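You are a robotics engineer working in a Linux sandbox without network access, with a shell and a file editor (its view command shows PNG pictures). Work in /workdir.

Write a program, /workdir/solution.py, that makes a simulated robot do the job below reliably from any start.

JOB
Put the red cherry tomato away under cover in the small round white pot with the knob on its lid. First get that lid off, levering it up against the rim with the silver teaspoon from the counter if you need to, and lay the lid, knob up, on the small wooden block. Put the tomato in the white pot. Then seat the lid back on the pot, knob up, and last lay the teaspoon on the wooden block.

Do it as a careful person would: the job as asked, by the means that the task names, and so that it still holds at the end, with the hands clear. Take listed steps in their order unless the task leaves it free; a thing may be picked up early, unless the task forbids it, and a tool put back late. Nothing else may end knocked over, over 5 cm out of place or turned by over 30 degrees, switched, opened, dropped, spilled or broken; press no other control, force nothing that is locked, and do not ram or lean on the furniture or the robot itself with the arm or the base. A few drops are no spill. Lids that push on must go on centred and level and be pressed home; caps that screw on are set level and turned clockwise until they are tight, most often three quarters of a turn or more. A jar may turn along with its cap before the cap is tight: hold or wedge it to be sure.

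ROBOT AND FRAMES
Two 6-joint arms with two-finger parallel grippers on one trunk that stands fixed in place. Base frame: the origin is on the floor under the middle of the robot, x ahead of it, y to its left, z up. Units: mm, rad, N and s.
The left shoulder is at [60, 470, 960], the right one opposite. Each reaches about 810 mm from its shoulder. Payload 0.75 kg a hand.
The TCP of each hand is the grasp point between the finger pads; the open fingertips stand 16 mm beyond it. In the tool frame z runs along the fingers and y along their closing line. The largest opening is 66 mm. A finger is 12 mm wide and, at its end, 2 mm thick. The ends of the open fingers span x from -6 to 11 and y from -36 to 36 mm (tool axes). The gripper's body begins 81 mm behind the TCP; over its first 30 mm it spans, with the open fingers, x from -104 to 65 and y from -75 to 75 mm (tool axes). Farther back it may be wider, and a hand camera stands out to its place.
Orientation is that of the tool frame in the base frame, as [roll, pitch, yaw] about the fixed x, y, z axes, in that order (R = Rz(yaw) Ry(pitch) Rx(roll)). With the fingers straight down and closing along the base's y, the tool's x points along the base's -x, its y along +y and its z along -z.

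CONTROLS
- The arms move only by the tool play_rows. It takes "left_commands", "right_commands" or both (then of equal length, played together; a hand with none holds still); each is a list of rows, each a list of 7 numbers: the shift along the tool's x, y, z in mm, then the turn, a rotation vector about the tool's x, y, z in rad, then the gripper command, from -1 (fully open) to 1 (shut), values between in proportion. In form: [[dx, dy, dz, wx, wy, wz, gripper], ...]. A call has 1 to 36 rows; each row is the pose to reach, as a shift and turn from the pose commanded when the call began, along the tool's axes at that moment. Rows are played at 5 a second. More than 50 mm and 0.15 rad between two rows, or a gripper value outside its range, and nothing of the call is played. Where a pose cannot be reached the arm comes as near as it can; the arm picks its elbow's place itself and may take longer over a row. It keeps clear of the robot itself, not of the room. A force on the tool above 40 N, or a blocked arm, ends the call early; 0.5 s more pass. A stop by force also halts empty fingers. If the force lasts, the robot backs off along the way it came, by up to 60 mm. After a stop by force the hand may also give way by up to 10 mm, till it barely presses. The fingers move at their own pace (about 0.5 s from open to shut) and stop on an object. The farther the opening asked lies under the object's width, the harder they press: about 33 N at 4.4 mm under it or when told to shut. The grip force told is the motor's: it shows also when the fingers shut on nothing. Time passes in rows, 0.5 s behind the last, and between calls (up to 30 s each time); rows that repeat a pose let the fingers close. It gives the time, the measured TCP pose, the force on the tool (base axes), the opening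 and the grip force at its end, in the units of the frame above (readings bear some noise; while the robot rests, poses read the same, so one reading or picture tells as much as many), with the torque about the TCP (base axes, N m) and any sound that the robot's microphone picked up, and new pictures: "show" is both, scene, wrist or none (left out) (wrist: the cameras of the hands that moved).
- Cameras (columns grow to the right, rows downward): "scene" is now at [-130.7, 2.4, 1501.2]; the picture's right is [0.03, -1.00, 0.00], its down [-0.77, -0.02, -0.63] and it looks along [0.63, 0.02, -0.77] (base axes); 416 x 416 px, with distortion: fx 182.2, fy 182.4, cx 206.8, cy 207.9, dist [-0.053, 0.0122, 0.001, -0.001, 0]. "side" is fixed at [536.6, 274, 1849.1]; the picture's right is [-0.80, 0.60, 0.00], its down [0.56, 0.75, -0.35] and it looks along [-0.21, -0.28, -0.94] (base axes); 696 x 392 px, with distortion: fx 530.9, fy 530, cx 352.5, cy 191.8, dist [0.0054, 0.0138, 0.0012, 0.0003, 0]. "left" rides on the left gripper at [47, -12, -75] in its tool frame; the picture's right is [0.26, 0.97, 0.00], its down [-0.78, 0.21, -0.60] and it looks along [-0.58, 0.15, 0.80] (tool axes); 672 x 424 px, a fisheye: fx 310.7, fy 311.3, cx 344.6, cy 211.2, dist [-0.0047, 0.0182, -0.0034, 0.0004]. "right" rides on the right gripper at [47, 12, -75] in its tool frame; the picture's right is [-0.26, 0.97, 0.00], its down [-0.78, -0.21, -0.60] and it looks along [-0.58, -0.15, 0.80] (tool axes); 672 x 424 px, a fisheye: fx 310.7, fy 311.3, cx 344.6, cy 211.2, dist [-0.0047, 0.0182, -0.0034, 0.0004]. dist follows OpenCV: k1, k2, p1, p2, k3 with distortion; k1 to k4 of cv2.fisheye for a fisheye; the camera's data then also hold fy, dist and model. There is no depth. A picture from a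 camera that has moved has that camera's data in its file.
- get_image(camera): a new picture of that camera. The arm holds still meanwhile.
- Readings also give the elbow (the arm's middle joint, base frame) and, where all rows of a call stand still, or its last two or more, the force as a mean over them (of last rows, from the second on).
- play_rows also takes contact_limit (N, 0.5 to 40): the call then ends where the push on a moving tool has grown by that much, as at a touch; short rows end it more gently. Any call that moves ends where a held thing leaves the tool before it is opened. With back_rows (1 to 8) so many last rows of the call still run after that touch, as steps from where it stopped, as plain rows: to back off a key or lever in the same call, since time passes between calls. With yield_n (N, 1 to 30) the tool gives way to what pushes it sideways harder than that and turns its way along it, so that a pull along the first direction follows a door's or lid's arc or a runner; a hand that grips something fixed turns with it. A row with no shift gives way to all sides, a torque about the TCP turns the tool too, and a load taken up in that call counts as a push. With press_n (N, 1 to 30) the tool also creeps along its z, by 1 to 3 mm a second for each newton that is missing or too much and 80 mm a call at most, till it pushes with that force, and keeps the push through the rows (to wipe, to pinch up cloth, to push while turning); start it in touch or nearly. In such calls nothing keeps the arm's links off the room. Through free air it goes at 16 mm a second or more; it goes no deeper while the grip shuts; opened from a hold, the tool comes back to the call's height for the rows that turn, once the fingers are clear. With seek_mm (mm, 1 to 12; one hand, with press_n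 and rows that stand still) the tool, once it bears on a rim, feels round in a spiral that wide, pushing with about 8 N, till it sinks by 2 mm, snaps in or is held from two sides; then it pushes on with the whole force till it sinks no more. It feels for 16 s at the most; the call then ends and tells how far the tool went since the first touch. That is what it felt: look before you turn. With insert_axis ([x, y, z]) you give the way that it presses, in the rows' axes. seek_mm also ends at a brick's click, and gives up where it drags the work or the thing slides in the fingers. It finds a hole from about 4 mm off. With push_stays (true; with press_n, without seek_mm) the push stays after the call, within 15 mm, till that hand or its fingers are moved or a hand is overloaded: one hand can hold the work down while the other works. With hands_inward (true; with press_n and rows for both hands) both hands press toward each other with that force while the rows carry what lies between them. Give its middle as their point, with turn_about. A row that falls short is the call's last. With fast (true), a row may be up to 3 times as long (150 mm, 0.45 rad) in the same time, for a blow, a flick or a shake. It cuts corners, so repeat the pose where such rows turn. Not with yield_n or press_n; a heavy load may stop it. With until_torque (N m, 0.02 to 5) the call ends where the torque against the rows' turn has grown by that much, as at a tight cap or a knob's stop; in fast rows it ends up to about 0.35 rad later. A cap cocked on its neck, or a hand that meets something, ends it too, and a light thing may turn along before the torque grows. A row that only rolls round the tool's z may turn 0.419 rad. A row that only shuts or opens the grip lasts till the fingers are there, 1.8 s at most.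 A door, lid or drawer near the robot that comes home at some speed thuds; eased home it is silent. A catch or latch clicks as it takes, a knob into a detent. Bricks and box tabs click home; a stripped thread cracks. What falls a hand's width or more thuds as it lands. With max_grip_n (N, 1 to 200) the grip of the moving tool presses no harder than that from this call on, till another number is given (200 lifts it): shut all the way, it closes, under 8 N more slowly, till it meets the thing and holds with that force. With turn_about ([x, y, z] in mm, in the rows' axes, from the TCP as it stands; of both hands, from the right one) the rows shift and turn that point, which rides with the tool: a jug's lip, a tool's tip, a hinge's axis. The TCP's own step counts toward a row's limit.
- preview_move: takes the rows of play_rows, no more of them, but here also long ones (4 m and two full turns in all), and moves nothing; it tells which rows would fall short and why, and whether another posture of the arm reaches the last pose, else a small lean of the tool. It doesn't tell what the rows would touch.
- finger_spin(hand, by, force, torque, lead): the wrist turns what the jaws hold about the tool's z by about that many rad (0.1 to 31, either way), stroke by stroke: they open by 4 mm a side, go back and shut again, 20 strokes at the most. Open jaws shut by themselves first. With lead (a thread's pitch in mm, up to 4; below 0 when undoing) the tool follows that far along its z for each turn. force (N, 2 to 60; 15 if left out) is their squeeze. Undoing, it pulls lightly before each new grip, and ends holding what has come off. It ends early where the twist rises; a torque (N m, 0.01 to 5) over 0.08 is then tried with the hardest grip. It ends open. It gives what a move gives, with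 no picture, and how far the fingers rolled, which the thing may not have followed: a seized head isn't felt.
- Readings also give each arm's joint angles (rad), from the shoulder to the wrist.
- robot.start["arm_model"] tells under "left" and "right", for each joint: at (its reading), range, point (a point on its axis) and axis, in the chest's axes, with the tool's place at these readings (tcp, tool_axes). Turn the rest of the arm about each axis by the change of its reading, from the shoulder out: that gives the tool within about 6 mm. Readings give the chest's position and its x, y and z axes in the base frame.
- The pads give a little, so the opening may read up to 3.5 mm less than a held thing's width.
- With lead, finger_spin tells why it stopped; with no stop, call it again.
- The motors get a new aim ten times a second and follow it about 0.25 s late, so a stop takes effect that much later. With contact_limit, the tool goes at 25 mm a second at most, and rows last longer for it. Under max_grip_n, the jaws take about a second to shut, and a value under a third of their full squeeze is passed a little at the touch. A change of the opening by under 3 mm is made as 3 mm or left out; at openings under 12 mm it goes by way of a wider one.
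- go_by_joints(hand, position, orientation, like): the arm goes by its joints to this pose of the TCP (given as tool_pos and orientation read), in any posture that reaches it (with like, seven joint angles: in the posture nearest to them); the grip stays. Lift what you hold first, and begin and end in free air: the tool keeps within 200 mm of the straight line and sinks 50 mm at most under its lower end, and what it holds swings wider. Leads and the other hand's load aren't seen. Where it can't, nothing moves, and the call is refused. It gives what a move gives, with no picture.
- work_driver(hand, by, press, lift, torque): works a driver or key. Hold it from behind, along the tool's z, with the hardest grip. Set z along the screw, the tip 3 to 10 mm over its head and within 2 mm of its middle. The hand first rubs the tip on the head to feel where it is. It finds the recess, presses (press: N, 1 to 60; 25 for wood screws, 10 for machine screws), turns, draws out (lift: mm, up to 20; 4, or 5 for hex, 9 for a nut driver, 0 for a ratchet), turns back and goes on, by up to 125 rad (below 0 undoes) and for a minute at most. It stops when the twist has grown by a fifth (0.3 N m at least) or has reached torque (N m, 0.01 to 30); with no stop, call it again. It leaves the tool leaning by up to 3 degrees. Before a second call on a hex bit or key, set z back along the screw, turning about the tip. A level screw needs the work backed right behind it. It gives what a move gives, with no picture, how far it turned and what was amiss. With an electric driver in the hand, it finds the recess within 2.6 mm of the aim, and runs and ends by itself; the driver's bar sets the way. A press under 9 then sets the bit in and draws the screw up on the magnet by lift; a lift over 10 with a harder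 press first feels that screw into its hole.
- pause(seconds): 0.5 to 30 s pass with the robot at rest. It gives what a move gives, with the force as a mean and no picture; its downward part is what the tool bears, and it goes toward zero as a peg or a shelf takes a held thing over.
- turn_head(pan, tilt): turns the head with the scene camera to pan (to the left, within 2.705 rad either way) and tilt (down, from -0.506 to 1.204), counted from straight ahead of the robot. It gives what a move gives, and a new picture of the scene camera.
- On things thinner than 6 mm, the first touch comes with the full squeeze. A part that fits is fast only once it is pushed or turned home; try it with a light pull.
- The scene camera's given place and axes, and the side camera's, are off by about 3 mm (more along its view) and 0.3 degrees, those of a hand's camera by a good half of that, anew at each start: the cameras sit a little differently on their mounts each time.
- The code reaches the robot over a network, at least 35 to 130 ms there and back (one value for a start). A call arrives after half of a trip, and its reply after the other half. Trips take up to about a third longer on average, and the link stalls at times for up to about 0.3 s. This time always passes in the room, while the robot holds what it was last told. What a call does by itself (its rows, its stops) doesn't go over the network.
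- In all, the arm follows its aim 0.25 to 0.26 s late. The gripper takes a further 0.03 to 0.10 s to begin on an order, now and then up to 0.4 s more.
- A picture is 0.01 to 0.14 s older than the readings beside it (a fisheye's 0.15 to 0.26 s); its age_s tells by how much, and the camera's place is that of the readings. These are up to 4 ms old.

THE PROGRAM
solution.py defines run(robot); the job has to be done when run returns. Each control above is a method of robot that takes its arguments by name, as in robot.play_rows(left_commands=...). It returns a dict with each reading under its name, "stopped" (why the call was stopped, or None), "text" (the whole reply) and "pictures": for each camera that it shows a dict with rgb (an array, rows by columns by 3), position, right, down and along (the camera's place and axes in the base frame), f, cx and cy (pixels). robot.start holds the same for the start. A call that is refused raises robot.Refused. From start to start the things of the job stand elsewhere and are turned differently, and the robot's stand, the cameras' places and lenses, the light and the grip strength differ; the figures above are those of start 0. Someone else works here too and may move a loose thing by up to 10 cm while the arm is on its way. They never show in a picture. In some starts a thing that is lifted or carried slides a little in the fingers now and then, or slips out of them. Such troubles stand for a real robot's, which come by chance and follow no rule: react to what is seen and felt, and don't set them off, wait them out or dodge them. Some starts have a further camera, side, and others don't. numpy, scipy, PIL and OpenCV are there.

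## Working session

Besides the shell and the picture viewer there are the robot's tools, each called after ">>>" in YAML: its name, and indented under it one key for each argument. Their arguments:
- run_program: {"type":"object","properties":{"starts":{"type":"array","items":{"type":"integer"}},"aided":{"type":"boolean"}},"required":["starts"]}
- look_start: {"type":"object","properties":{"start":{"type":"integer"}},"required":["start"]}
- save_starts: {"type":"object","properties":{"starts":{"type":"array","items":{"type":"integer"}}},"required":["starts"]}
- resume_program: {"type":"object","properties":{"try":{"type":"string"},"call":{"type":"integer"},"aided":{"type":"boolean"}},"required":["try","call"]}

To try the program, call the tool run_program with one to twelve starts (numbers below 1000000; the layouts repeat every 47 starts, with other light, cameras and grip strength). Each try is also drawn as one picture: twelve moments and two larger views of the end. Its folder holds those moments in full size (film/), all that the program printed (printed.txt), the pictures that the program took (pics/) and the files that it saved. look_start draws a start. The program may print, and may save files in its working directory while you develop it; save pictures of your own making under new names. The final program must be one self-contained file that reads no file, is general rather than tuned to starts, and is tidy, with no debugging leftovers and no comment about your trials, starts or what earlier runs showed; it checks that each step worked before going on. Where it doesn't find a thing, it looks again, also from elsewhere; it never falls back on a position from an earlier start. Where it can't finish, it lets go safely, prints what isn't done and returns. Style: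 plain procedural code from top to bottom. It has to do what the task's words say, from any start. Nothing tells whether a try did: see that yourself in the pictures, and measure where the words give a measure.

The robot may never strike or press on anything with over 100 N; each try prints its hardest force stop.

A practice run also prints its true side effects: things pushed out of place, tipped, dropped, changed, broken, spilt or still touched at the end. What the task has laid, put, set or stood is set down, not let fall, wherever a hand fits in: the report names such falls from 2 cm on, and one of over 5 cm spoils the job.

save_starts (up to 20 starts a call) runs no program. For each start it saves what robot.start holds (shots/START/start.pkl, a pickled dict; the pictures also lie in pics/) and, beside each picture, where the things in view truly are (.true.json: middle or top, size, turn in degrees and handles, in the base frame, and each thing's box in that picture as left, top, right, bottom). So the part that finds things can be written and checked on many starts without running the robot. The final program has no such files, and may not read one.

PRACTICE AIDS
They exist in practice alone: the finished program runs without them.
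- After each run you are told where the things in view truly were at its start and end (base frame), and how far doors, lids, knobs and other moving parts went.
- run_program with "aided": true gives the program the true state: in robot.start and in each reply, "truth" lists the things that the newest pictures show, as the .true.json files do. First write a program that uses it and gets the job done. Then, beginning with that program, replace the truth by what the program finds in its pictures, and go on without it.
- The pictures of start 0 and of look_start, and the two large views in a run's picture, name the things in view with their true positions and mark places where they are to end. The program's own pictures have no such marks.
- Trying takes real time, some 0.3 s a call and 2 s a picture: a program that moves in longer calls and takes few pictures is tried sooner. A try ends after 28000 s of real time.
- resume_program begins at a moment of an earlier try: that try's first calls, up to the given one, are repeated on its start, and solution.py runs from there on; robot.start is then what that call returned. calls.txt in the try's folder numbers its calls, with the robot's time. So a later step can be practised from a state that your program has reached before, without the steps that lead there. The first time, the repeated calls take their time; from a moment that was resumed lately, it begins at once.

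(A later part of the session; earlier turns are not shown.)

View /workdir/pics/m_scene.png

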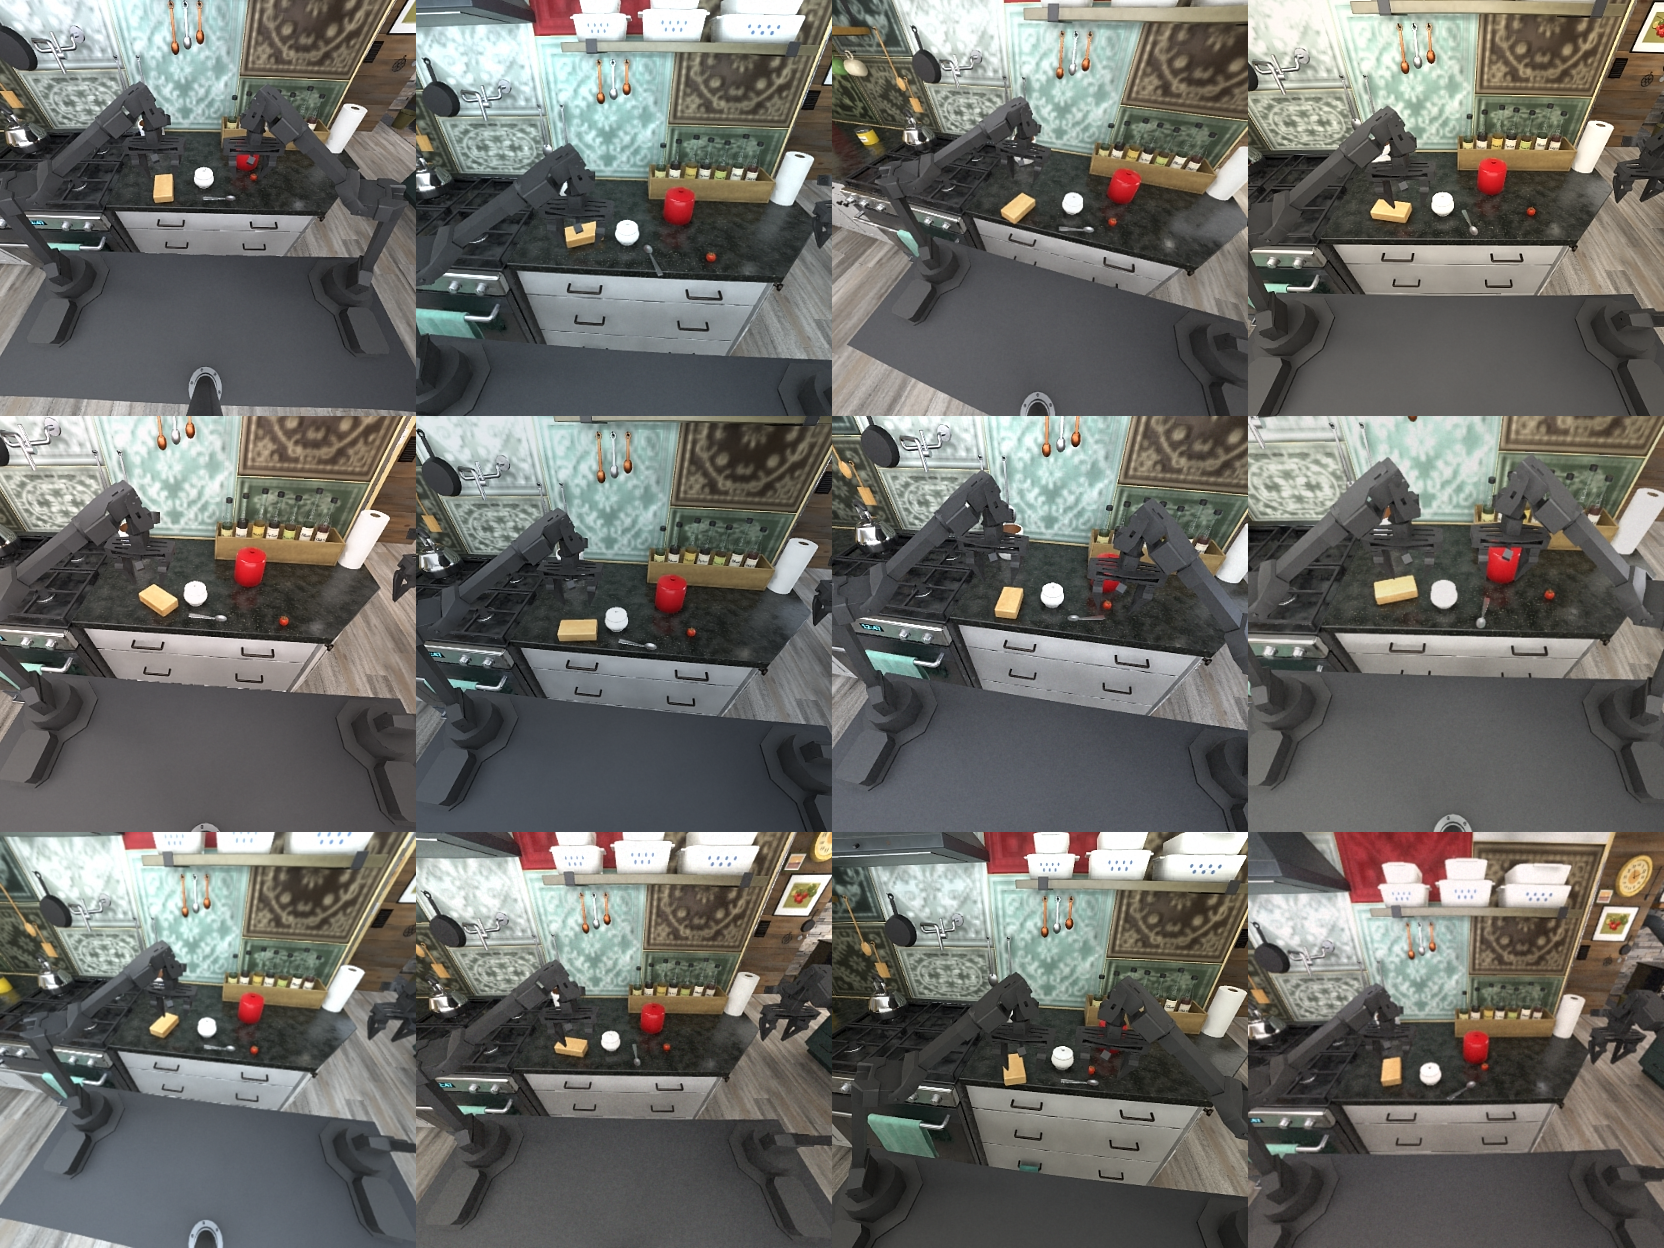

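View /workdir/pics/m_side.png

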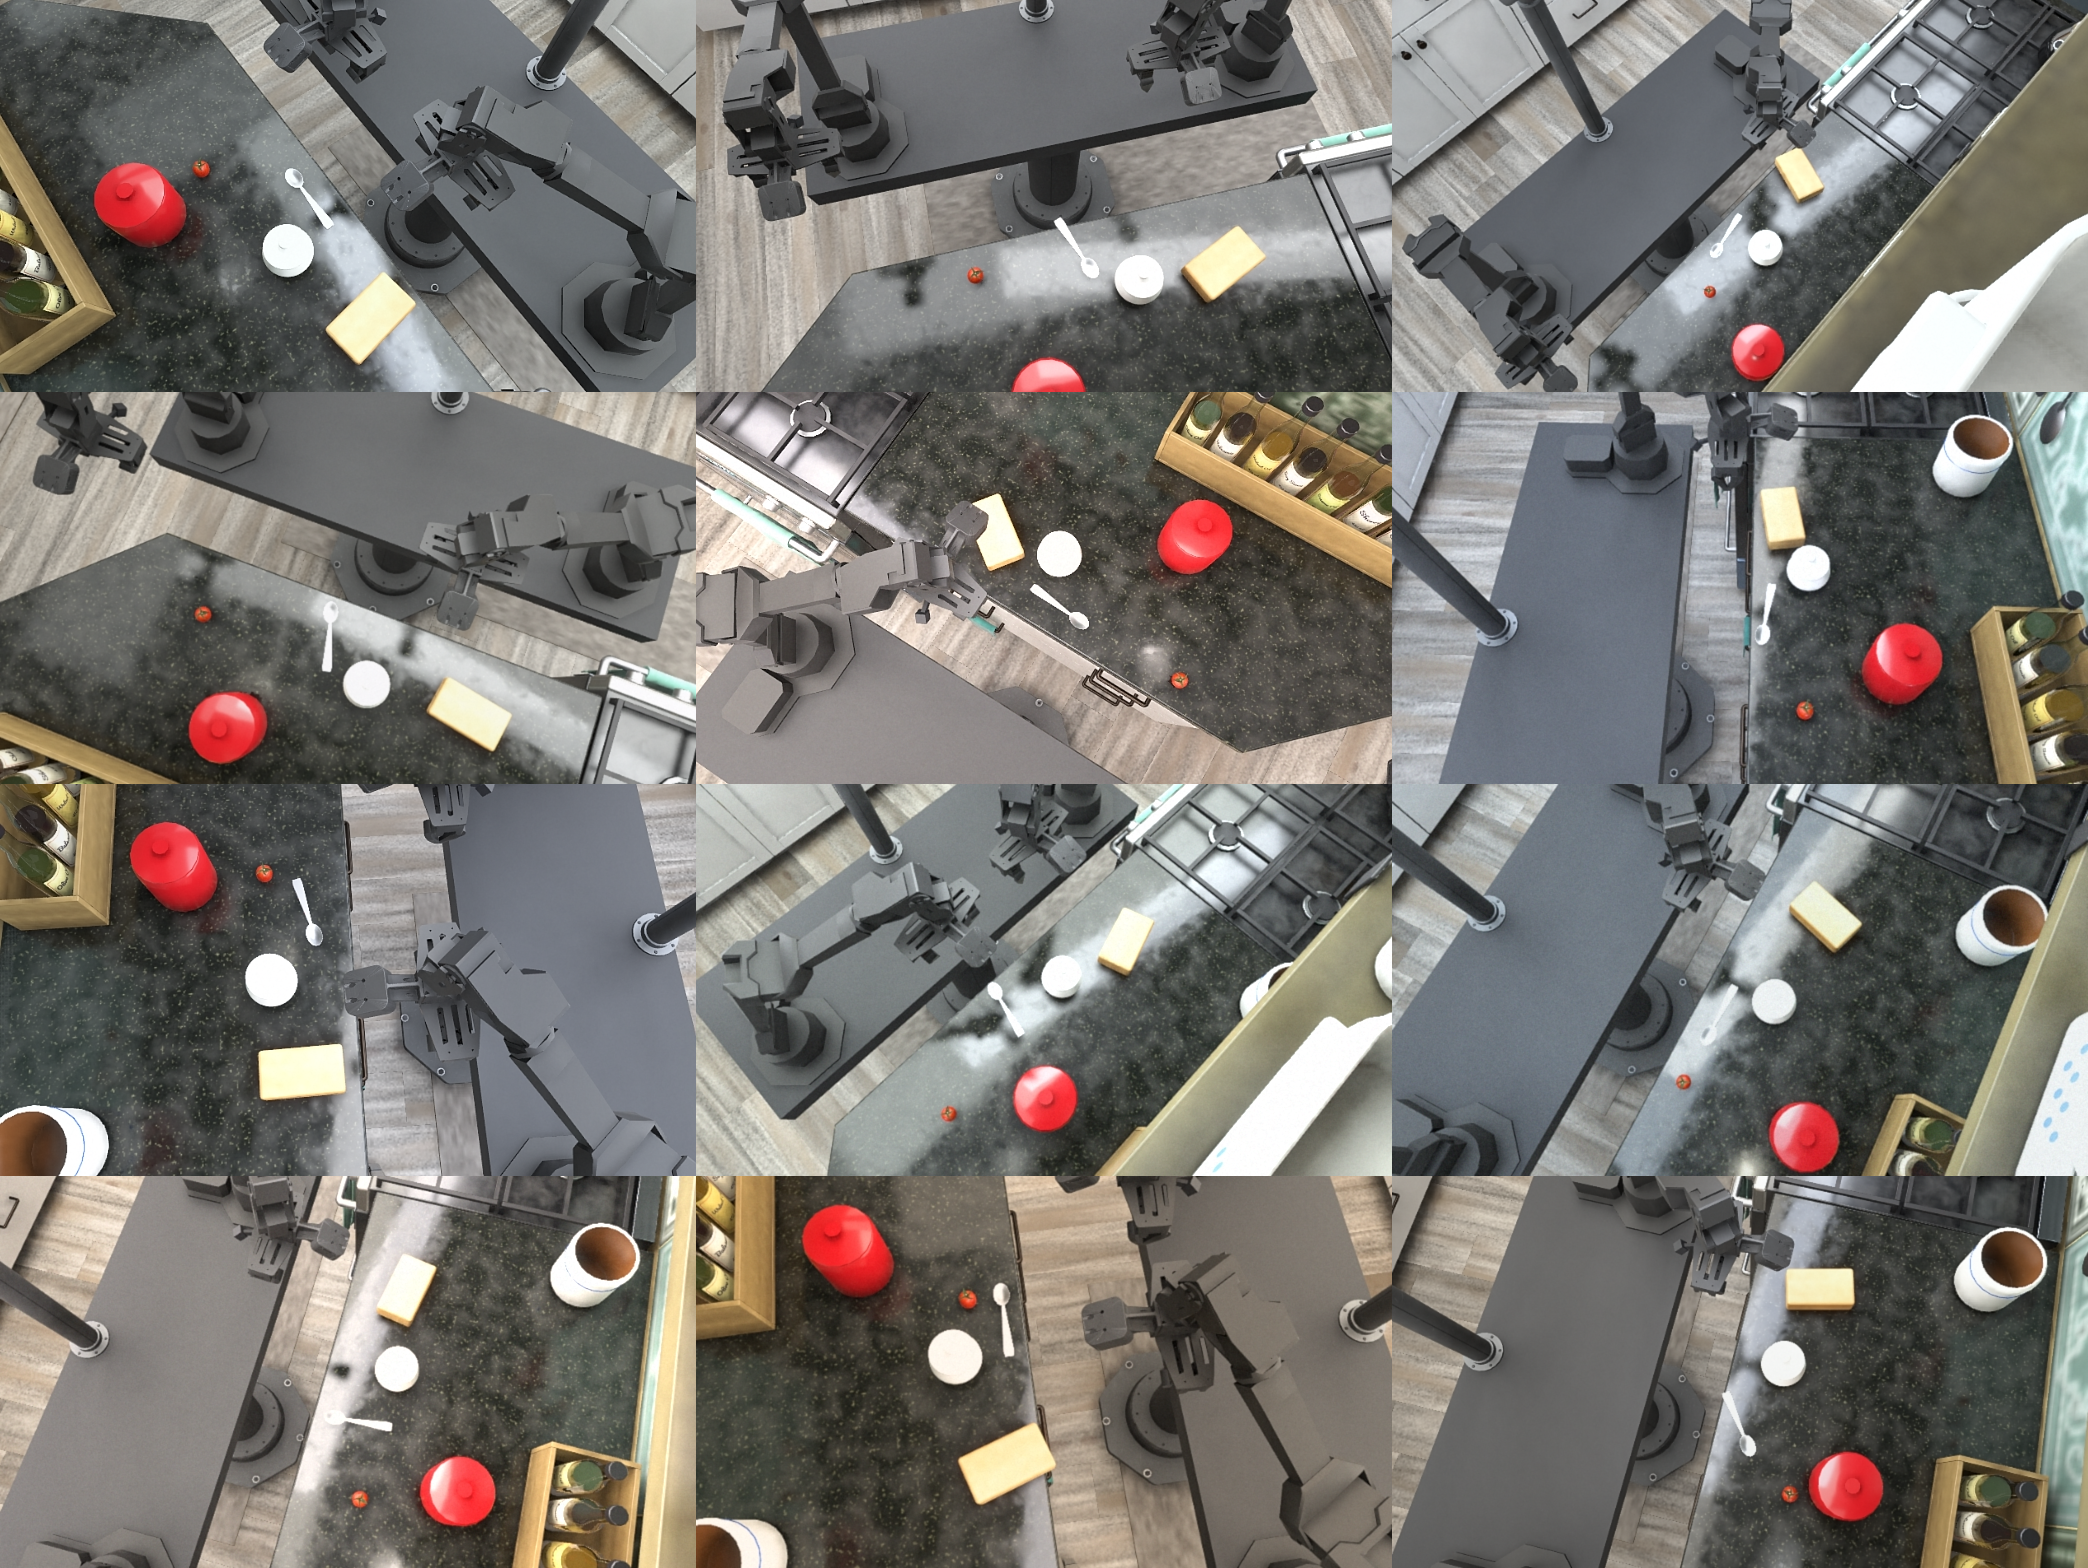

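```bash
cd /workdir && python3 - <<'E'
from PIL import Image
import json
ims=[Image.open(f'/workdir/shots/{s}/pics/000_left.png') for s in range(1,10)]
w,h=ims[0].size
M=Image.new('RGB',(w*3,h*3))
for i,im in enumerate(ims): M.paste(im,((i%3)*w,(i//3)*h))
M.save('/workdir/pics/m_left.png')
M=Image.new('RGB',(300*5,300*2))
for s in range(10):
    d=json.load(open(f'shots/{s}/pics/000_side.true.json'))
    b=[t for t in d['things'] if t['name']=='sugar bowl'][0]['box']
    cx,cy=(b[0]+b[2])//2,(b[1]+b[3])//2
    M.paste(Image.open(f'shots/{s}/pics/000_side.png').crop((cx-37,cy-37,cx+38,cy+38)).resize((300,300),Image.LANCZOS),((s%5)*300,(s//5)*300))
M.save('pics/m_pot.png')
import pickle
for s in range(20):
    d=pickle.load(open(f'shots/{s}/start.pkl','rb'))
    print(s,[(c,p['rgb'].shape[:2],p['f'],p['position'].round().tolist()) for c,p in d['pictures'].items()], d['chest position'])
E
```

```text
0 [('scene', (416, 416), 182.2, [-131.0, 2.0, 1501.0]), ('right', (424, 672), 310.7, [223.0, -93.0, 1241.0]), ('left', (424, 672), 310.7, [212.0, 119.0, 1242.0]), ('side', (392, 696), 530.9, [537.0, 274.0, 1849.0])] [0.1, -0.1, 960.0]
1 [('scene', (416, 416), 231.2, [-119.0, 6.0, 1524.0]), ('right', (424, 672), 310.7, [254.0, -458.0, 1233.0]), ('left', (424, 672), 310.7, [212.0, 115.0, 1242.0]), ('side', (392, 696), 530.9, [697.0, -180.0, 1930.0])] [-0.1, -0.1, 960.1]
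2 [('scene', (416, 416), 180.9, [-130.0, 23.0, 1507.0]), ('right', (424, 672), 310.7, [254.0, -456.0, 1233.0]), ('left', (424, 672), 310.7, [249.0, 184.0, 1243.0]), ('side', (392, 696), 530.9, [653.0, -278.0, 2274.0])] [-0.0, -0.0, 959.9]
3 [('scene', (416, 416), 210.3, [-124.0, 0.0, 1511.0]), ('right', (424, 672), 310.7, [254.0, -457.0, 1233.0]), ('left', (424, 672), 310.7, [220.0, 104.0, 1242.0]), ('side', (392, 696), 530.9, [505.0, 26.0, 1983.0])] [0.0, -0.0, 960.1]
4 [('scene', (416, 416), 217.3, [-129.0, 6.0, 1503.0]), ('right', (424, 672), 310.7, [254.0, -457.0, 1233.0]), ('left', (424, 672), 310.7, [250.0, 183.0, 1243.0]), ('side', (392, 696), 530.9, [233.0, -40.0, 1977.0])] [-0.2, -0.1, 960.0]
5 [('scene', (416, 416), 212.3, [-126.0, 9.0, 1510.0]), ('right', (424, 672), 310.7, [253.0, -458.0, 1233.0]), ('left', (424, 672), 310.7, [257.0, 172.0, 1243.0]), ('side', (392, 696), 530.9, [346.0, -432.0, 1913.0])] [-0.0, -0.2, 960.0]
6 [('scene', (416, 416), 224.9, [-128.0, 13.0, 1506.0]), ('right', (424, 672), 310.7, [228.0, -80.0, 1241.0]), ('left', (424, 672), 310.7, [255.0, 175.0, 1265.0]), ('side', (392, 696), 530.9, [417.0, 312.0, 1836.0])] [-0.1, 0.1, 960.0]
7 [('scene', (416, 416), 231.5, [-132.0, 2.0, 1499.0]), ('right', (424, 672), 310.7, [228.0, -84.0, 1240.0]), ('left', (424, 672), 310.7, [219.0, 105.0, 1243.0]), ('side', (392, 696), 447.3, [603.0, -189.0, 1889.0])] [0.0, -0.0, 960.1]
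8 [('scene', (416, 416), 174.2, [-127.0, 11.0, 1508.0]), ('right', (424, 672), 310.7, [254.0, -458.0, 1233.0]), ('left', (424, 672), 310.7, [256.0, 170.0, 1243.0]), ('side', (392, 696), 530.9, [532.0, -119.0, 2005.0])] [-0.0, -0.1, 960.1]
9 [('scene', (416, 416), 175.7, [-123.0, 1.0, 1514.0]), ('right', (424, 672), 310.7, [254.0, -458.0, 1233.0]), ('left', (424, 672), 310.7, [206.0, 130.0, 1242.0]), ('side', (392, 696), 526.0, [478.0, -230.0, 1978.0])] [0.2, -0.0, 960.1]
10 [('scene', (416, 416), 220.1, [-120.0, 11.0, 1524.0]), ('right', (424, 672), 310.7, [228.0, -79.0, 1241.0]), ('left', (424, 672), 310.7, [228.0, 87.0, 1242.0]), ('side', (392, 696), 530.9, [454.0, 286.0, 1810.0])] [-0.2, -0.2, 960.1]
11 [('scene', (416, 416), 185.1, [-119.0, -1.0, 1525.0]), ('right', (424, 672), 310.7, [254.0, -457.0, 1233.0]), ('left', (424, 672), 310.7, [260.0, 166.0, 1243.0]), ('side', (392, 696), 530.9, [432.0, -162.0, 1991.0])] [-0.1, -0.1, 960.0]
12 [('scene', (416, 416), 227.2, [-124.0, 23.0, 1520.0]), ('right', (424, 672), 310.7, [254.0, -457.0, 1233.0]), ('left', (424, 672), 310.7, [240.0, 195.0, 1243.0]), ('side', (392, 696), 530.9, [370.0, -230.0, 1989.0])] [-0.2, -0.0, 960.3]
13 [('scene', (416, 416), 205.2, [-139.0, 23.0, 1495.0]), ('right', (424, 672), 310.7, [254.0, -458.0, 1233.0]), ('left', (424, 672), 310.7, [266.0, 264.0, 1243.0]), ('side', (392, 696), 530.9, [515.0, 166.0, 1972.0])] [0.0, -0.0, 960.1]
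14 [('scene', (416, 416), 215.4, [-123.0, 9.0, 1516.0]), ('right', (424, 672), 310.7, [254.0, -458.0, 1233.0]), ('left', (424, 672), 310.7, [238.0, 198.0, 1243.0]), ('side', (392, 696), 497.7, [561.0, -276.0, 1955.0])] [-0.2, -0.1, 960.0]
15 [('scene', (416, 416), 168.1, [-141.0, 28.0, 1495.0]), ('right', (424, 672), 310.7, [254.0, -457.0, 1234.0]), ('left', (424, 672), 310.7, [236.0, 200.0, 1242.0]), ('side', (392, 696), 530.9, [274.0, -335.0, 1953.0])] [0.1, 0.0, 960.0]
16 [('scene', (416, 416), 209.4, [-128.0, 4.0, 1506.0]), ('right', (424, 672), 310.7, [254.0, -457.0, 1233.0]), ('left', (424, 672), 310.7, [216.0, 112.0, 1242.0]), ('side', (392, 696), 518.3, [230.0, -301.0, 1942.0])] [-0.0, -0.1, 960.0]
17 [('scene', (416, 416), 206.5, [-121.0, 6.0, 1519.0]), ('right', (424, 672), 310.7, [228.0, -82.0, 1241.0]), ('left', (424, 672), 310.7, [247.0, 186.0, 1243.0]), ('side', (392, 696), 530.9, [451.0, 227.0, 1881.0])] [0.0, -0.3, 960.0]
18 [('scene', (416, 416), 194.8, [-125.0, -3.0, 1510.0]), ('right', (424, 672), 310.7, [253.0, -458.0, 1234.0]), ('left', (424, 672), 310.7, [226.0, 215.0, 1243.0]), ('side', (392, 696), 435.0, [446.0, -297.0, 1966.0])] [0.0, 0.0, 960.1]
19 [('scene', (416, 416), 200.1, [-128.0, 13.0, 1507.0]), ('right', (424, 672), 310.7, [254.0, -457.0, 1233.0]), ('left', (424, 672), 310.7, [235.0, 200.0, 1243.0]), ('side', (392, 696), 530.9, [197.0, -252.0, 1978.0])] [0.3, 0.1, 960.1]
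```

View /workdir/pics/m_left.png

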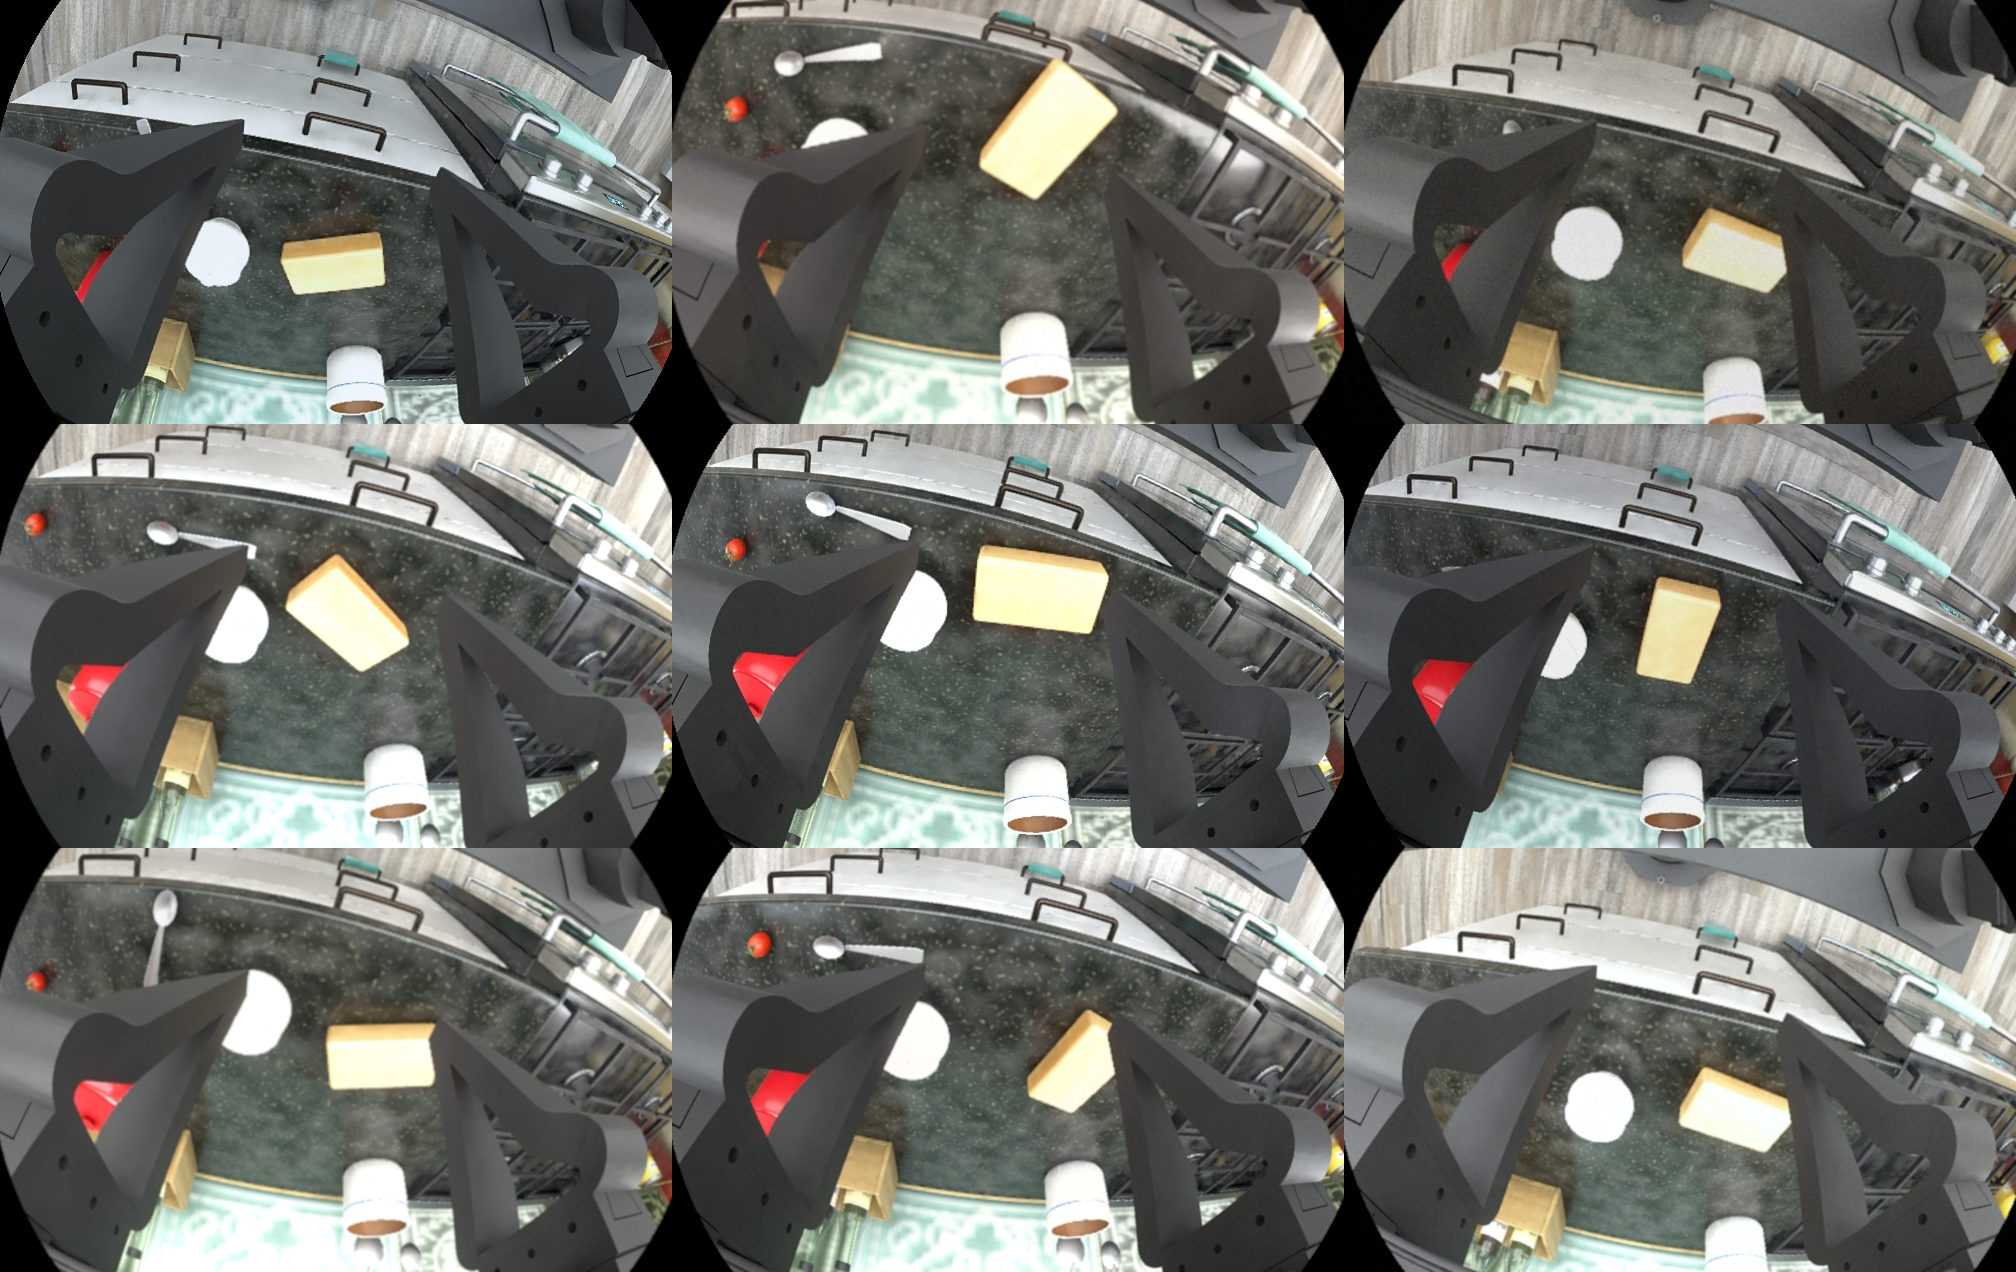

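View /workdir/pics/m_pot.png

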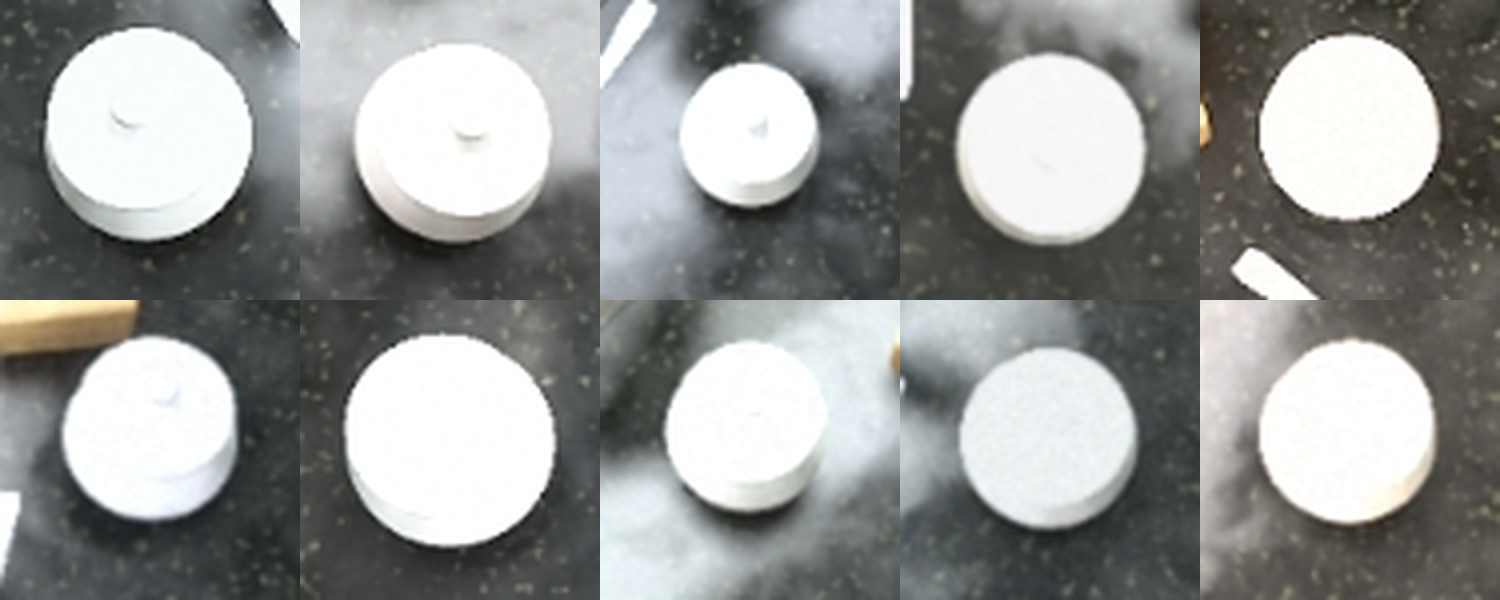

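```bash
mkdir -p /workdir/dev && cd /workdir && cat > dev/base.py <<'E'
import pickle, time
import numpy as np
import cv2
from scipy.spatial.transform import Rotation as Rot

S = {}
LOG = []

def down(yaw=0.0, pitch=0.0):
    return Rot.from_euler('z', yaw).as_matrix() @ Rot.from_euler('y', -pitch).as_matrix() @ np.diag([-1., 1, -1])

def note(r, tag=''):
    S['r'] = r
    if r.get('truth'):
        t = r['truth']
        if isinstance(t, dict): t = t.get('things', t)
        try:
            for x in t: S['truth'][x['name']] = x
        except Exception as e:
            print('truth?', t)
    LOG.append((tag, {k: v for k, v in r.items()}))
    return r

def pose(h):
    r = S['last']
    return np.array(r[h + '_tool_pos']), Rot.from_euler('xyz', r[h + '_orientation']).as_matrix()

def show(h, tag):
    r = S['last']
    print(f"{tag:14s} t={r['clock']:.1f} p={r[h+'_tool_pos']} o={r[h+'_orientation']} F={r[h+'_ft_force']} w={r[h+'_gripper_width']} g={r[h+'_grip_force']} stop={r['stopped']}", r.get('sound', ''))

def rows(h, rws, tag='', **kw):
    r = S['robot'].play_rows(**{h + '_commands': [[float(x) for x in w] for w in rws]}, **kw)
    S['last'] = {**S['last'], **r}
    note(r, tag); show(h, tag)
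    return r

def move(h, p, R=None, g=None, step=30., turn=0.12, hold=0, tag='move', **kw):
    p0, R0 = pose(h)
    if g is not None: S['g'][h] = g
    d = R0.T @ (np.array(p, float) - p0)
    w = np.zeros(3) if R is None else Rot.from_matrix(R0.T @ R).as_rotvec()
    n = int(max(1, np.ceil(np.linalg.norm(d) / step), np.ceil(np.linalg.norm(w) / turn)))
    n = min(n, 36 - hold)
    rws = [[*(d * k / n), *(w * k / n), S['g'][h]] for k in list(range(1, n + 1)) + [n] * hold]
    print('   want', np.round(p, 1))
    return rows(h, rws, tag, **kw)

def grip(h, g, n=3, **kw):
    S['g'][h] = g
    return rows(h, [[0, 0, 0, 0, 0, 0, g]] * n, 'grip', **kw)

def pic(cam, tag=''):
    r = S['robot'].get_image(camera=cam)
    r = dict(r); r['_state'] = {k: v for k, v in S['last'].items() if k != 'pictures'}
    note(r, 'pic ' + tag)
    return r['pictures'][cam]

def tr(name):
    return S['truth'][name]

def run(robot):
    S.update(robot=robot, last=robot.start, truth={}, g={'left': -1, 'right': -1})
    note(robot.start, 'start')
    try:
        main(robot)
    finally:
        pickle.dump(LOG, open('log.pkl', 'wb'))
E
cat > dev/e1.py <<'E'
def main(robot):
    print(robot.start['truth'])
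    h='left'
    c=np.array(tr('sugar bowl lid')['handles'][0])
    r=move(h,c+[0,0,120],down()); print(r['text'])
    move(h,c+[0,0,120],down())
    pic(h,'120'); print(S['r']['text'], S['r'].keys())
    pic('side'); pic('scene')
    move(h,c+[0,0,60],down()); pic(h,'60')
    move(h,c+[0,0,30],down()); move(h,c+[0,0,30],down()); pic(h,'30')
    pic('side'); pic('scene')
    move(h,c+[0,0,100],down())
    move(h,[300,250,1120],down())
    h='right'
    move(h,c+[-60,-150,80],down(1.0,0.3))
    pic(h)
    for d,z,pt in [(130,-20,0.6),(90,-45,0.9)]:
        move(h,c+[-d*np.cos(1.0),-d*np.sin(1.0),z],down(1.0,pt),step=15)
        pic(h,'side view')
    move(h,c+[-60,-150,80],down(1.0,0.3))
    s=tr('teaspoon'); sp=np.array(s['centre'])
    move(h,sp+[0,0,130],down(0.8)); pic(h)
    move(h,sp+[0,0,60],down(1.57)); pic(h)
    move(h,sp+[-60,0,45],down(0.0,0.6)); pic(h)
    move(h,sp+[-60,0,140],down(0.0,0))
    t=np.array(tr('cherry tomato')['centre'])
    move(h,t+[-50,0,100],down(0.5,0.3)); pic(h)
    move(h,t+[-20,-10,40],down(0.5,0.3)); pic(h)
    move(h,t+[-100,0,200],down(0.5,0.))
E
cat dev/base.py dev/e1.py > solution.py
```

```text
(no output)
```

>>> run_program:
  starts: [0]
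  aided: true

```text
start 0: the program ran to its end; ended at 31 s after 33 calls; force stops 0; side effects: none; picture: runs/002_start0/film.png
truly, at the start (base frame, mm): sugar bowl lid middle [490.0, 29.0, 991.0], turned -90.0 degrees; spoon rest block middle [441.0, 204.0, 935.0], turned 8.0 degrees; cherry tomato middle [532.0, -206.0, 929.0], turned 57.0 degrees; sugar bowl middle [490.0, 29.0, 947.0], turned -90.0 degrees; teaspoon middle [400.0, -41.0, 918.0], turned -90.0 degrees; canister lid middle [650.0, -180.0, 1042.0], turned -90.0 degrees; salt crock middle [650.0, -180.0, 974.0], turned -90.0 degrees
truly, at the end (base frame, mm): sugar bowl lid middle [490.0, 29.0, 991.0], turned -90.0 degrees; spoon rest block middle [441.0, 204.0, 935.0], turned 8.0 degrees; cherry tomato middle [532.0, -206.0, 929.0], turned 57.0 degrees; sugar bowl middle [490.0, 29.0, 947.0], turned -90.0 degrees; teaspoon middle [400.0, -41.0, 918.0], turned -90.0 degrees; canister lid middle [650.0, -180.0, 1042.0], turned -90.0 degrees; salt crock middle [650.0, -180.0, 974.0], turned -90.0 degrees; front right burner knob middle [278.0, 520.0, 855.0], turned to 0.0 degrees (shut 0.0, open 180.0); balsamic bottle middle [844.0, -179.0, 1060.0], turned -103.0 degrees; walnut oil bottle middle [846.0, -254.0, 1070.0], turned -103.0 degrees; wide chest top drawer middle [587.0, -20.0, 766.0], slid to 0.0 (shut 0.0, open 418.0); olive oil bottle middle [845.0, -112.0, 1050.0], turned -101.0 degrees; soy sauce bottle middle [848.0, -320.0, 1065.0], turned -101.0 degrees
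truly, parts that move: front right burner knob turns from 0 (shut) to 180 (open) degrees: 0 at the start, 0 to 0 on the way, 0 at the end; wide chest top drawer slides from 0 (shut) to 418 (open) mm: 0 at the start, 0 to 0 on the way, 0 at the end
   29. 1125.]
move           t=2.1 p=[330.1, 100.5, 1154.6] o=[-3.138, 0.0, -3.142] F=[-14.2, 17.8, -15.1] w=66.0 g=0.0 stop=None 
taken dict_keys(['stopped', 'text', 'taken', 'truth', 'pictures', '_state'])
   want [ 490.   29. 1065.]
move           t=3.6 p=[335.8, 99.2, 1151.0] o=[-3.134, 0.002, -3.14] F=[-8.0, 9.6, -4.7] w=66.0 g=0.0 stop=None 
   want [ 490.   29. 1035.]
move           t=4.5 p=[345.8, 94.7, 1141.6] o=[-3.133, 0.002, -3.138] F=[-9.8, 11.6, -8.1] w=66.0 g=0.2 stop=None 
   want [ 490.   29. 1035.]
move           t=5.4 p=[352.4, 91.7, 1134.6] o=[-3.133, 0.004, -3.138] F=[-5.9, 8.2, -4.0] w=66.0 g=0.0 stop=None 
   want [ 490.   29. 1105.]
move           t=6.6 p=[354.8, 91.3, 1133.1] o=[-3.13, 0.005, -3.138] F=[-5.0, 4.5, -0.6] w=66.0 g=0.0 stop=None 
   want [ 300  250 1120]
move           t=8.5 p=[304.4, 247.0, 1114.6] o=[3.135, -0.016, 3.14] F=[11.4, -12.0, 9.7] w=66.0 g=0.1 stop=None 
   want [ 430. -121. 1085.]
move           t=11.0 p=[428.8, -121.9, 1091.2] o=[3.14, 0.309, -2.147] F=[2.3, 2.5, 6.6] w=66.0 g=0.1 stop=None 
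   want [419.8 -80.4 985. ]
move           t=13.3 p=[422.1, -81.4, 969.2] o=[3.135, 0.571, -2.143] F=[12.8, 11.2, 0.5] w=66.0 g=0.0 stop=None 
   want [441.4 -46.7 960. ]
move           t=14.7 p=[440.2, -46.1, 976.9] o=[-3.119, 0.927, -2.115] F=[3.1, 1.1, 5.2] w=66.0 g=0.0 stop=None 
   want [ 430. -121. 1085.]
move           t=16.7 p=[426.4, -120.4, 1079.4] o=[3.133, 0.3, -2.147] F=[-14.7, -12.3, -8.3] w=66.0 g=0.1 stop=None 
   want [ 400.  -41. 1048.]
move           t=17.9 p=[408.9, -57.8, 1055.0] o=[3.133, 0.054, -2.304] F=[-7.5, -8.4, -3.6] w=66.0 g=0.1 stop=None 
   want [400. -41. 978.]
move           t=20.2 p=[401.4, -40.3, 963.8] o=[3.128, -0.018, -1.583] F=[15.8, 19.9, 4.5] w=66.0 g=0.0 stop=None 
   want [340. -41. 963.]
move           t=23.8 p=[339.4, -40.1, 968.0] o=[3.131, 0.612, -3.135] F=[4.4, 8.1, 0.0] w=66.0 g=0.0 stop=None 
   want [ 340.  -41. 1058.]
move           t=25.7 p=[337.9, -43.2, 1065.0] o=[3.136, 0.011, 3.138] F=[-15.4, -22.1, -13.1] w=66.0 g=0.0 stop=None 
   want [ 482. -206. 1029.]
move           t=27.9 p=[483.4, -202.8, 1014.5] o=[3.135, 0.265, -2.646] F=[17.1, 11.1, 5.1] w=66.0 g=0.0 stop=None 
   want [ 512. -216.  969.]
move           t=29.1 p=[511.2, -216.6, 988.3] o=[3.137, 0.339, -2.641] F=[1.7, 1.4, 6.7] w=66.0 g=0.1 stop=None 
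   want [ 432. -206. 1129.]
move           t=31.0 p=[433.7, -208.9, 1124.0] o=[-3.14, -0.003, -2.641] F=[-18.3, -13.4, -14.1] w=66.0 g=0.0 stop=None
```

```bash
cd /workdir; ls runs/002_start0 runs/002_start0/*/; head -c 6000 runs/002_start0/printed.txt; cat runs/002_start0/calls.txt | cut -c1-200 | head -20
```

```text
runs/002_start0:
calls.txt
film
film.png
log.pkl
pics
printed.txt
solution.py

runs/002_start0/film/:
00_0s.png
01_3s.png
02_3s.png
03_6s.png
04_11s.png
05_11s.png
06_17s.png
07_17s.png
08_24s.png
09_29s.png
10_29s.png
11_31s.png

runs/002_start0/pics/:
000_left.json
000_left.png
000_right.json
000_right.png
000_scene.json
000_scene.png
000_side.json
000_side.png
003_left.json
003_left.png
004_side.json
004_side.png
005_scene.json
005_scene.png
007_left.json
007_left.png
010_left.json
010_left.png
011_side.json
011_side.png
012_scene.json
012_scene.png
017_right.json
017_right.png
019_right.json
019_right.png
021_right.json
021_right.png
025_right.json
025_right.png
027_right.json
027_right.png
030_right.json
030_right.png
033_right.json
033_right.png
036_right.json
036_right.png
[{'name': 'sugar bowl lid', 'centre': [490.0, 29.0, 991.0], 'size': [78.0, 78.0, 36.0], 'yaw': -90.0, 'tilt': 0, 'foot_top_z': [973.0, 1009.0], 'handles': [[490.0, 29.0, 1005.0]]}, {'name': 'spoon rest block', 'centre': [441.0, 204.0, 935.0], 'size': [140.0, 80.0, 40.0], 'yaw': 8.0, 'tilt': 0, 'foot_top_z': [915.0, 955.0]}, {'name': 'cherry tomato', 'centre': [532.0, -206.0, 929.0], 'size': [30.0, 30.0, 27.0], 'yaw': 57.0, 'tilt': 0, 'foot_top_z': [915.0, 942.0]}, {'name': 'sugar bowl', 'centre': [490.0, 29.0, 947.0], 'size': [89.0, 89.0, 65.0], 'yaw': -90.0, 'tilt': 0, 'foot_top_z': [915.0, 980.0]}, {'name': 'teaspoon', 'centre': [400.0, -41.0, 918.0], 'size': [140.0, 25.0, 6.0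], 'yaw': -90.0, 'tilt': 0, 'foot_top_z': [915.0, 921.0]}, {'name': 'canister lid', 'centre': [650.0, -180.0, 1042.0], 'size': [113.0, 113.0, 26.0], 'yaw': -90.0, 'tilt': 0, 'foot_top_z': [1029.0, 1055.0]}, {'name': 'salt crock', 'centre': [650.0, -180.0, 974.0], 'size': [120.0, 120.0, 118.0], 'yaw': -90.0, 'tilt': 0, 'foot_top_z': [915.0, 1033.0]}]
   want [ 490.   29. 1125.]
move           t=1.3 p=[326.2, 102.1, 1156.6] o=[3.142, -0.002, 3.141] F=[-14.0, 17.7, -14.4] w=66.0 g=0.0 stop=None 
clock: 1.3
left_tool_pos: [326.2, 102.1, 1156.6]
left_orientation: [3.142, -0.002, 3.141]
left_ft_force: [-14.0, 17.7, -14.4]
left_torque: [0.06, -0.07, 0.08]
left_gripper_width: 66.0
left_grip_force: 0.0
left_joint angles: [0.944, 0.559, 0.0, 0.396, 0.002, 2.189, 0.944]
left_elbow: [183.0, 299.9, 1183.2]
left hand out of reach, approached as far as the arm can: row 3 (row 3: joint 5 at its end (1 is at the shoulder); short by 9.0 mm and 0.0 rad)
right_tool_pos: [270.1, -106.1, 1166.3]
right_orientation: [-3.129, -0.007, -3.14]
right_ft_force: [-6.4, -8.2, -9.9]
right_torque: [0.18, -0.17, -0.03]
right_gripper_width: 66.0
right_grip_force: 0.2
right_joint angles: [1.047, 0.358, 0.0, 0.705, 0.002, 2.093, 1.045]
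right_elbow: [140.0, -331.0, 1220.2]
left joints allow a turn about the tool's z of: [3.84, -2.094]
chest position: [0.1, -0.1, 960.0]
chest axes: [[1.0, 0.0, 0.0], [0.0, 1.0, 0.0], [0.0, 0.0, 1.0]]
head pan, tilt: [0.03, 0.885]
   want [ 490.   29. 1125.]
move           t=2.1 p=[330.1, 100.5, 1154.6] o=[-3.138, 0.0, -3.142] F=[-14.2, 17.8, -15.1] w=66.0 g=0.0 stop=None 
taken dict_keys(['stopped', 'text', 'taken', 'truth', 'pictures', '_state'])
   want [ 490.   29. 1065.]
move           t=3.6 p=[335.8, 99.2, 1151.0] o=[-3.134, 0.002, -3.14] F=[-8.0, 9.6, -4.7] w=66.0 g=0.0 stop=None 
   want [ 490.   29. 1035.]
move           t=4.5 p=[345.8, 94.7, 1141.6] o=[-3.133, 0.002, -3.138] F=[-9.8, 11.6, -8.1] w=66.0 g=0.2 stop=None 
   want [ 490.   29. 1035.]
move           t=5.4 p=[352.4, 91.7, 1134.6] o=[-3.133, 0.004, -3.138] F=[-5.9, 8.2, -4.0] w=66.0 g=0.0 stop=None 
   want [ 490.   29. 1105.]
move           t=6.6 p=[354.8, 91.3, 1133.1] o=[-3.13, 0.005, -3.138] F=[-5.0, 4.5, -0.6] w=66.0 g=0.0 stop=None 
   want [ 300  250 1120]
move           t=8.5 p=[304.4, 247.0, 1114.6] o=[3.135, -0.016, 3.14] F=[11.4, -12.0, 9.7] w=66.0 g=0.1 stop=None 
   want [ 430. -121. 1085.]
move           t=11.0 p=[428.8, -121.9, 1091.2] o=[3.14, 0.309, -2.147] F=[2.3, 2.5, 6.6] w=66.0 g=0.1 stop=None 
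   want [419.8 -80.4 985. ]
move           t=13.3 p=[422.1, -81.4, 969.2] o=[3.135, 0.571, -2.143] F=[12.8, 11.2, 0.5] w=66.0 g=0.0 stop=None 
   want [441.4 -46.7 960. ]
move           t=14.7 p=[440.2, -46.1, 976.9] o=[-3.119, 0.927, -2.115] F=[3.1, 1.1, 5.2] w=66.0 g=0.0 stop=None 
   want [ 430. -121. 1085.]
move           t=16.7 p=[426.4, -120.4, 1079.4] o=[3.133, 0.3, -2.147] F=[-14.7, -12.3, -8.3] w=66.0 g=0.1 stop=None 
   want [ 400.  -41. 1048.]
move           t=17.9 p=[408.9, -57.8, 1055.0] o=[3.133, 0.054, -2.304] F=[-7.5, -8.4, -3.6] w=66.0 g=0.1 stop=None 
   want [400. -41. 978.]
move           t=20.2 p=[401.4, -40.3, 963.8] o=[3.128, -0.018, -1.583] F=[15.8, 19.9, 4.5] w=66.0 g=0.0 stop=None 
   want [340. -41. 963.]
move           t=23.8 p=[339.4, -40.1, 968.0] o=[3.131, 0.612, -3.135] F=[4.4, 8.1, 0.0] w=66.0 g=0.0 stop=None 
   want [ 340.  -41. 1058.]
move           t=25.7 p=[337.9, -43.2, 1065.0] o=[3.136, 0.011, 3.138] F=[-15.4, -22.1, -13.1] w=66.0 g=0.0 stop=None 
   want [ 482. -206. 1029.]
move           t=27.9 p=[483.4, -202.8, 1014.5] o=[3.135, 0.265, -2.646] F=[17.1, 11.1, 5.1] w=66.0 g=0.0 stop=None 
   want [ 512. -216.  969.]
move           t=29.1 p=[511.2, -216.6, 988.3] o=[3.137, 0.339, -2.641] F=[1.7, 1.4, 6.7] w=66.0 g=0.1 stop=None 
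   want [ 432. -206. 1129.]
move           t=31.0 p=[433.7, -208.9, 1124.0] o=[-3.14, -0.003, -2.641] F=[-18.3, -13.4, -14.1] w=66.0 g=0.0 stop=None 
1 1.3 s play_rows
2 2.1 s play_rows
3 2.5 s get_image
4 2.6 s get_image
5 2.7 s get_image
6 3.6 s play_rows
7 3.7 s get_image
8 4.5 s play_rows
9 5.4 s play_rows
10 5.5 s get_image
11 5.6 s get_image
12 5.8 s get_image
13 6.6 s play_rows
14 8.5 s play_rows
15 11.0 s play_rows
16 11.1 s get_image
17 13.3 s play_rows
18 13.5 s get_image
19 14.7 s play_rows
20 14.8 s get_image
```

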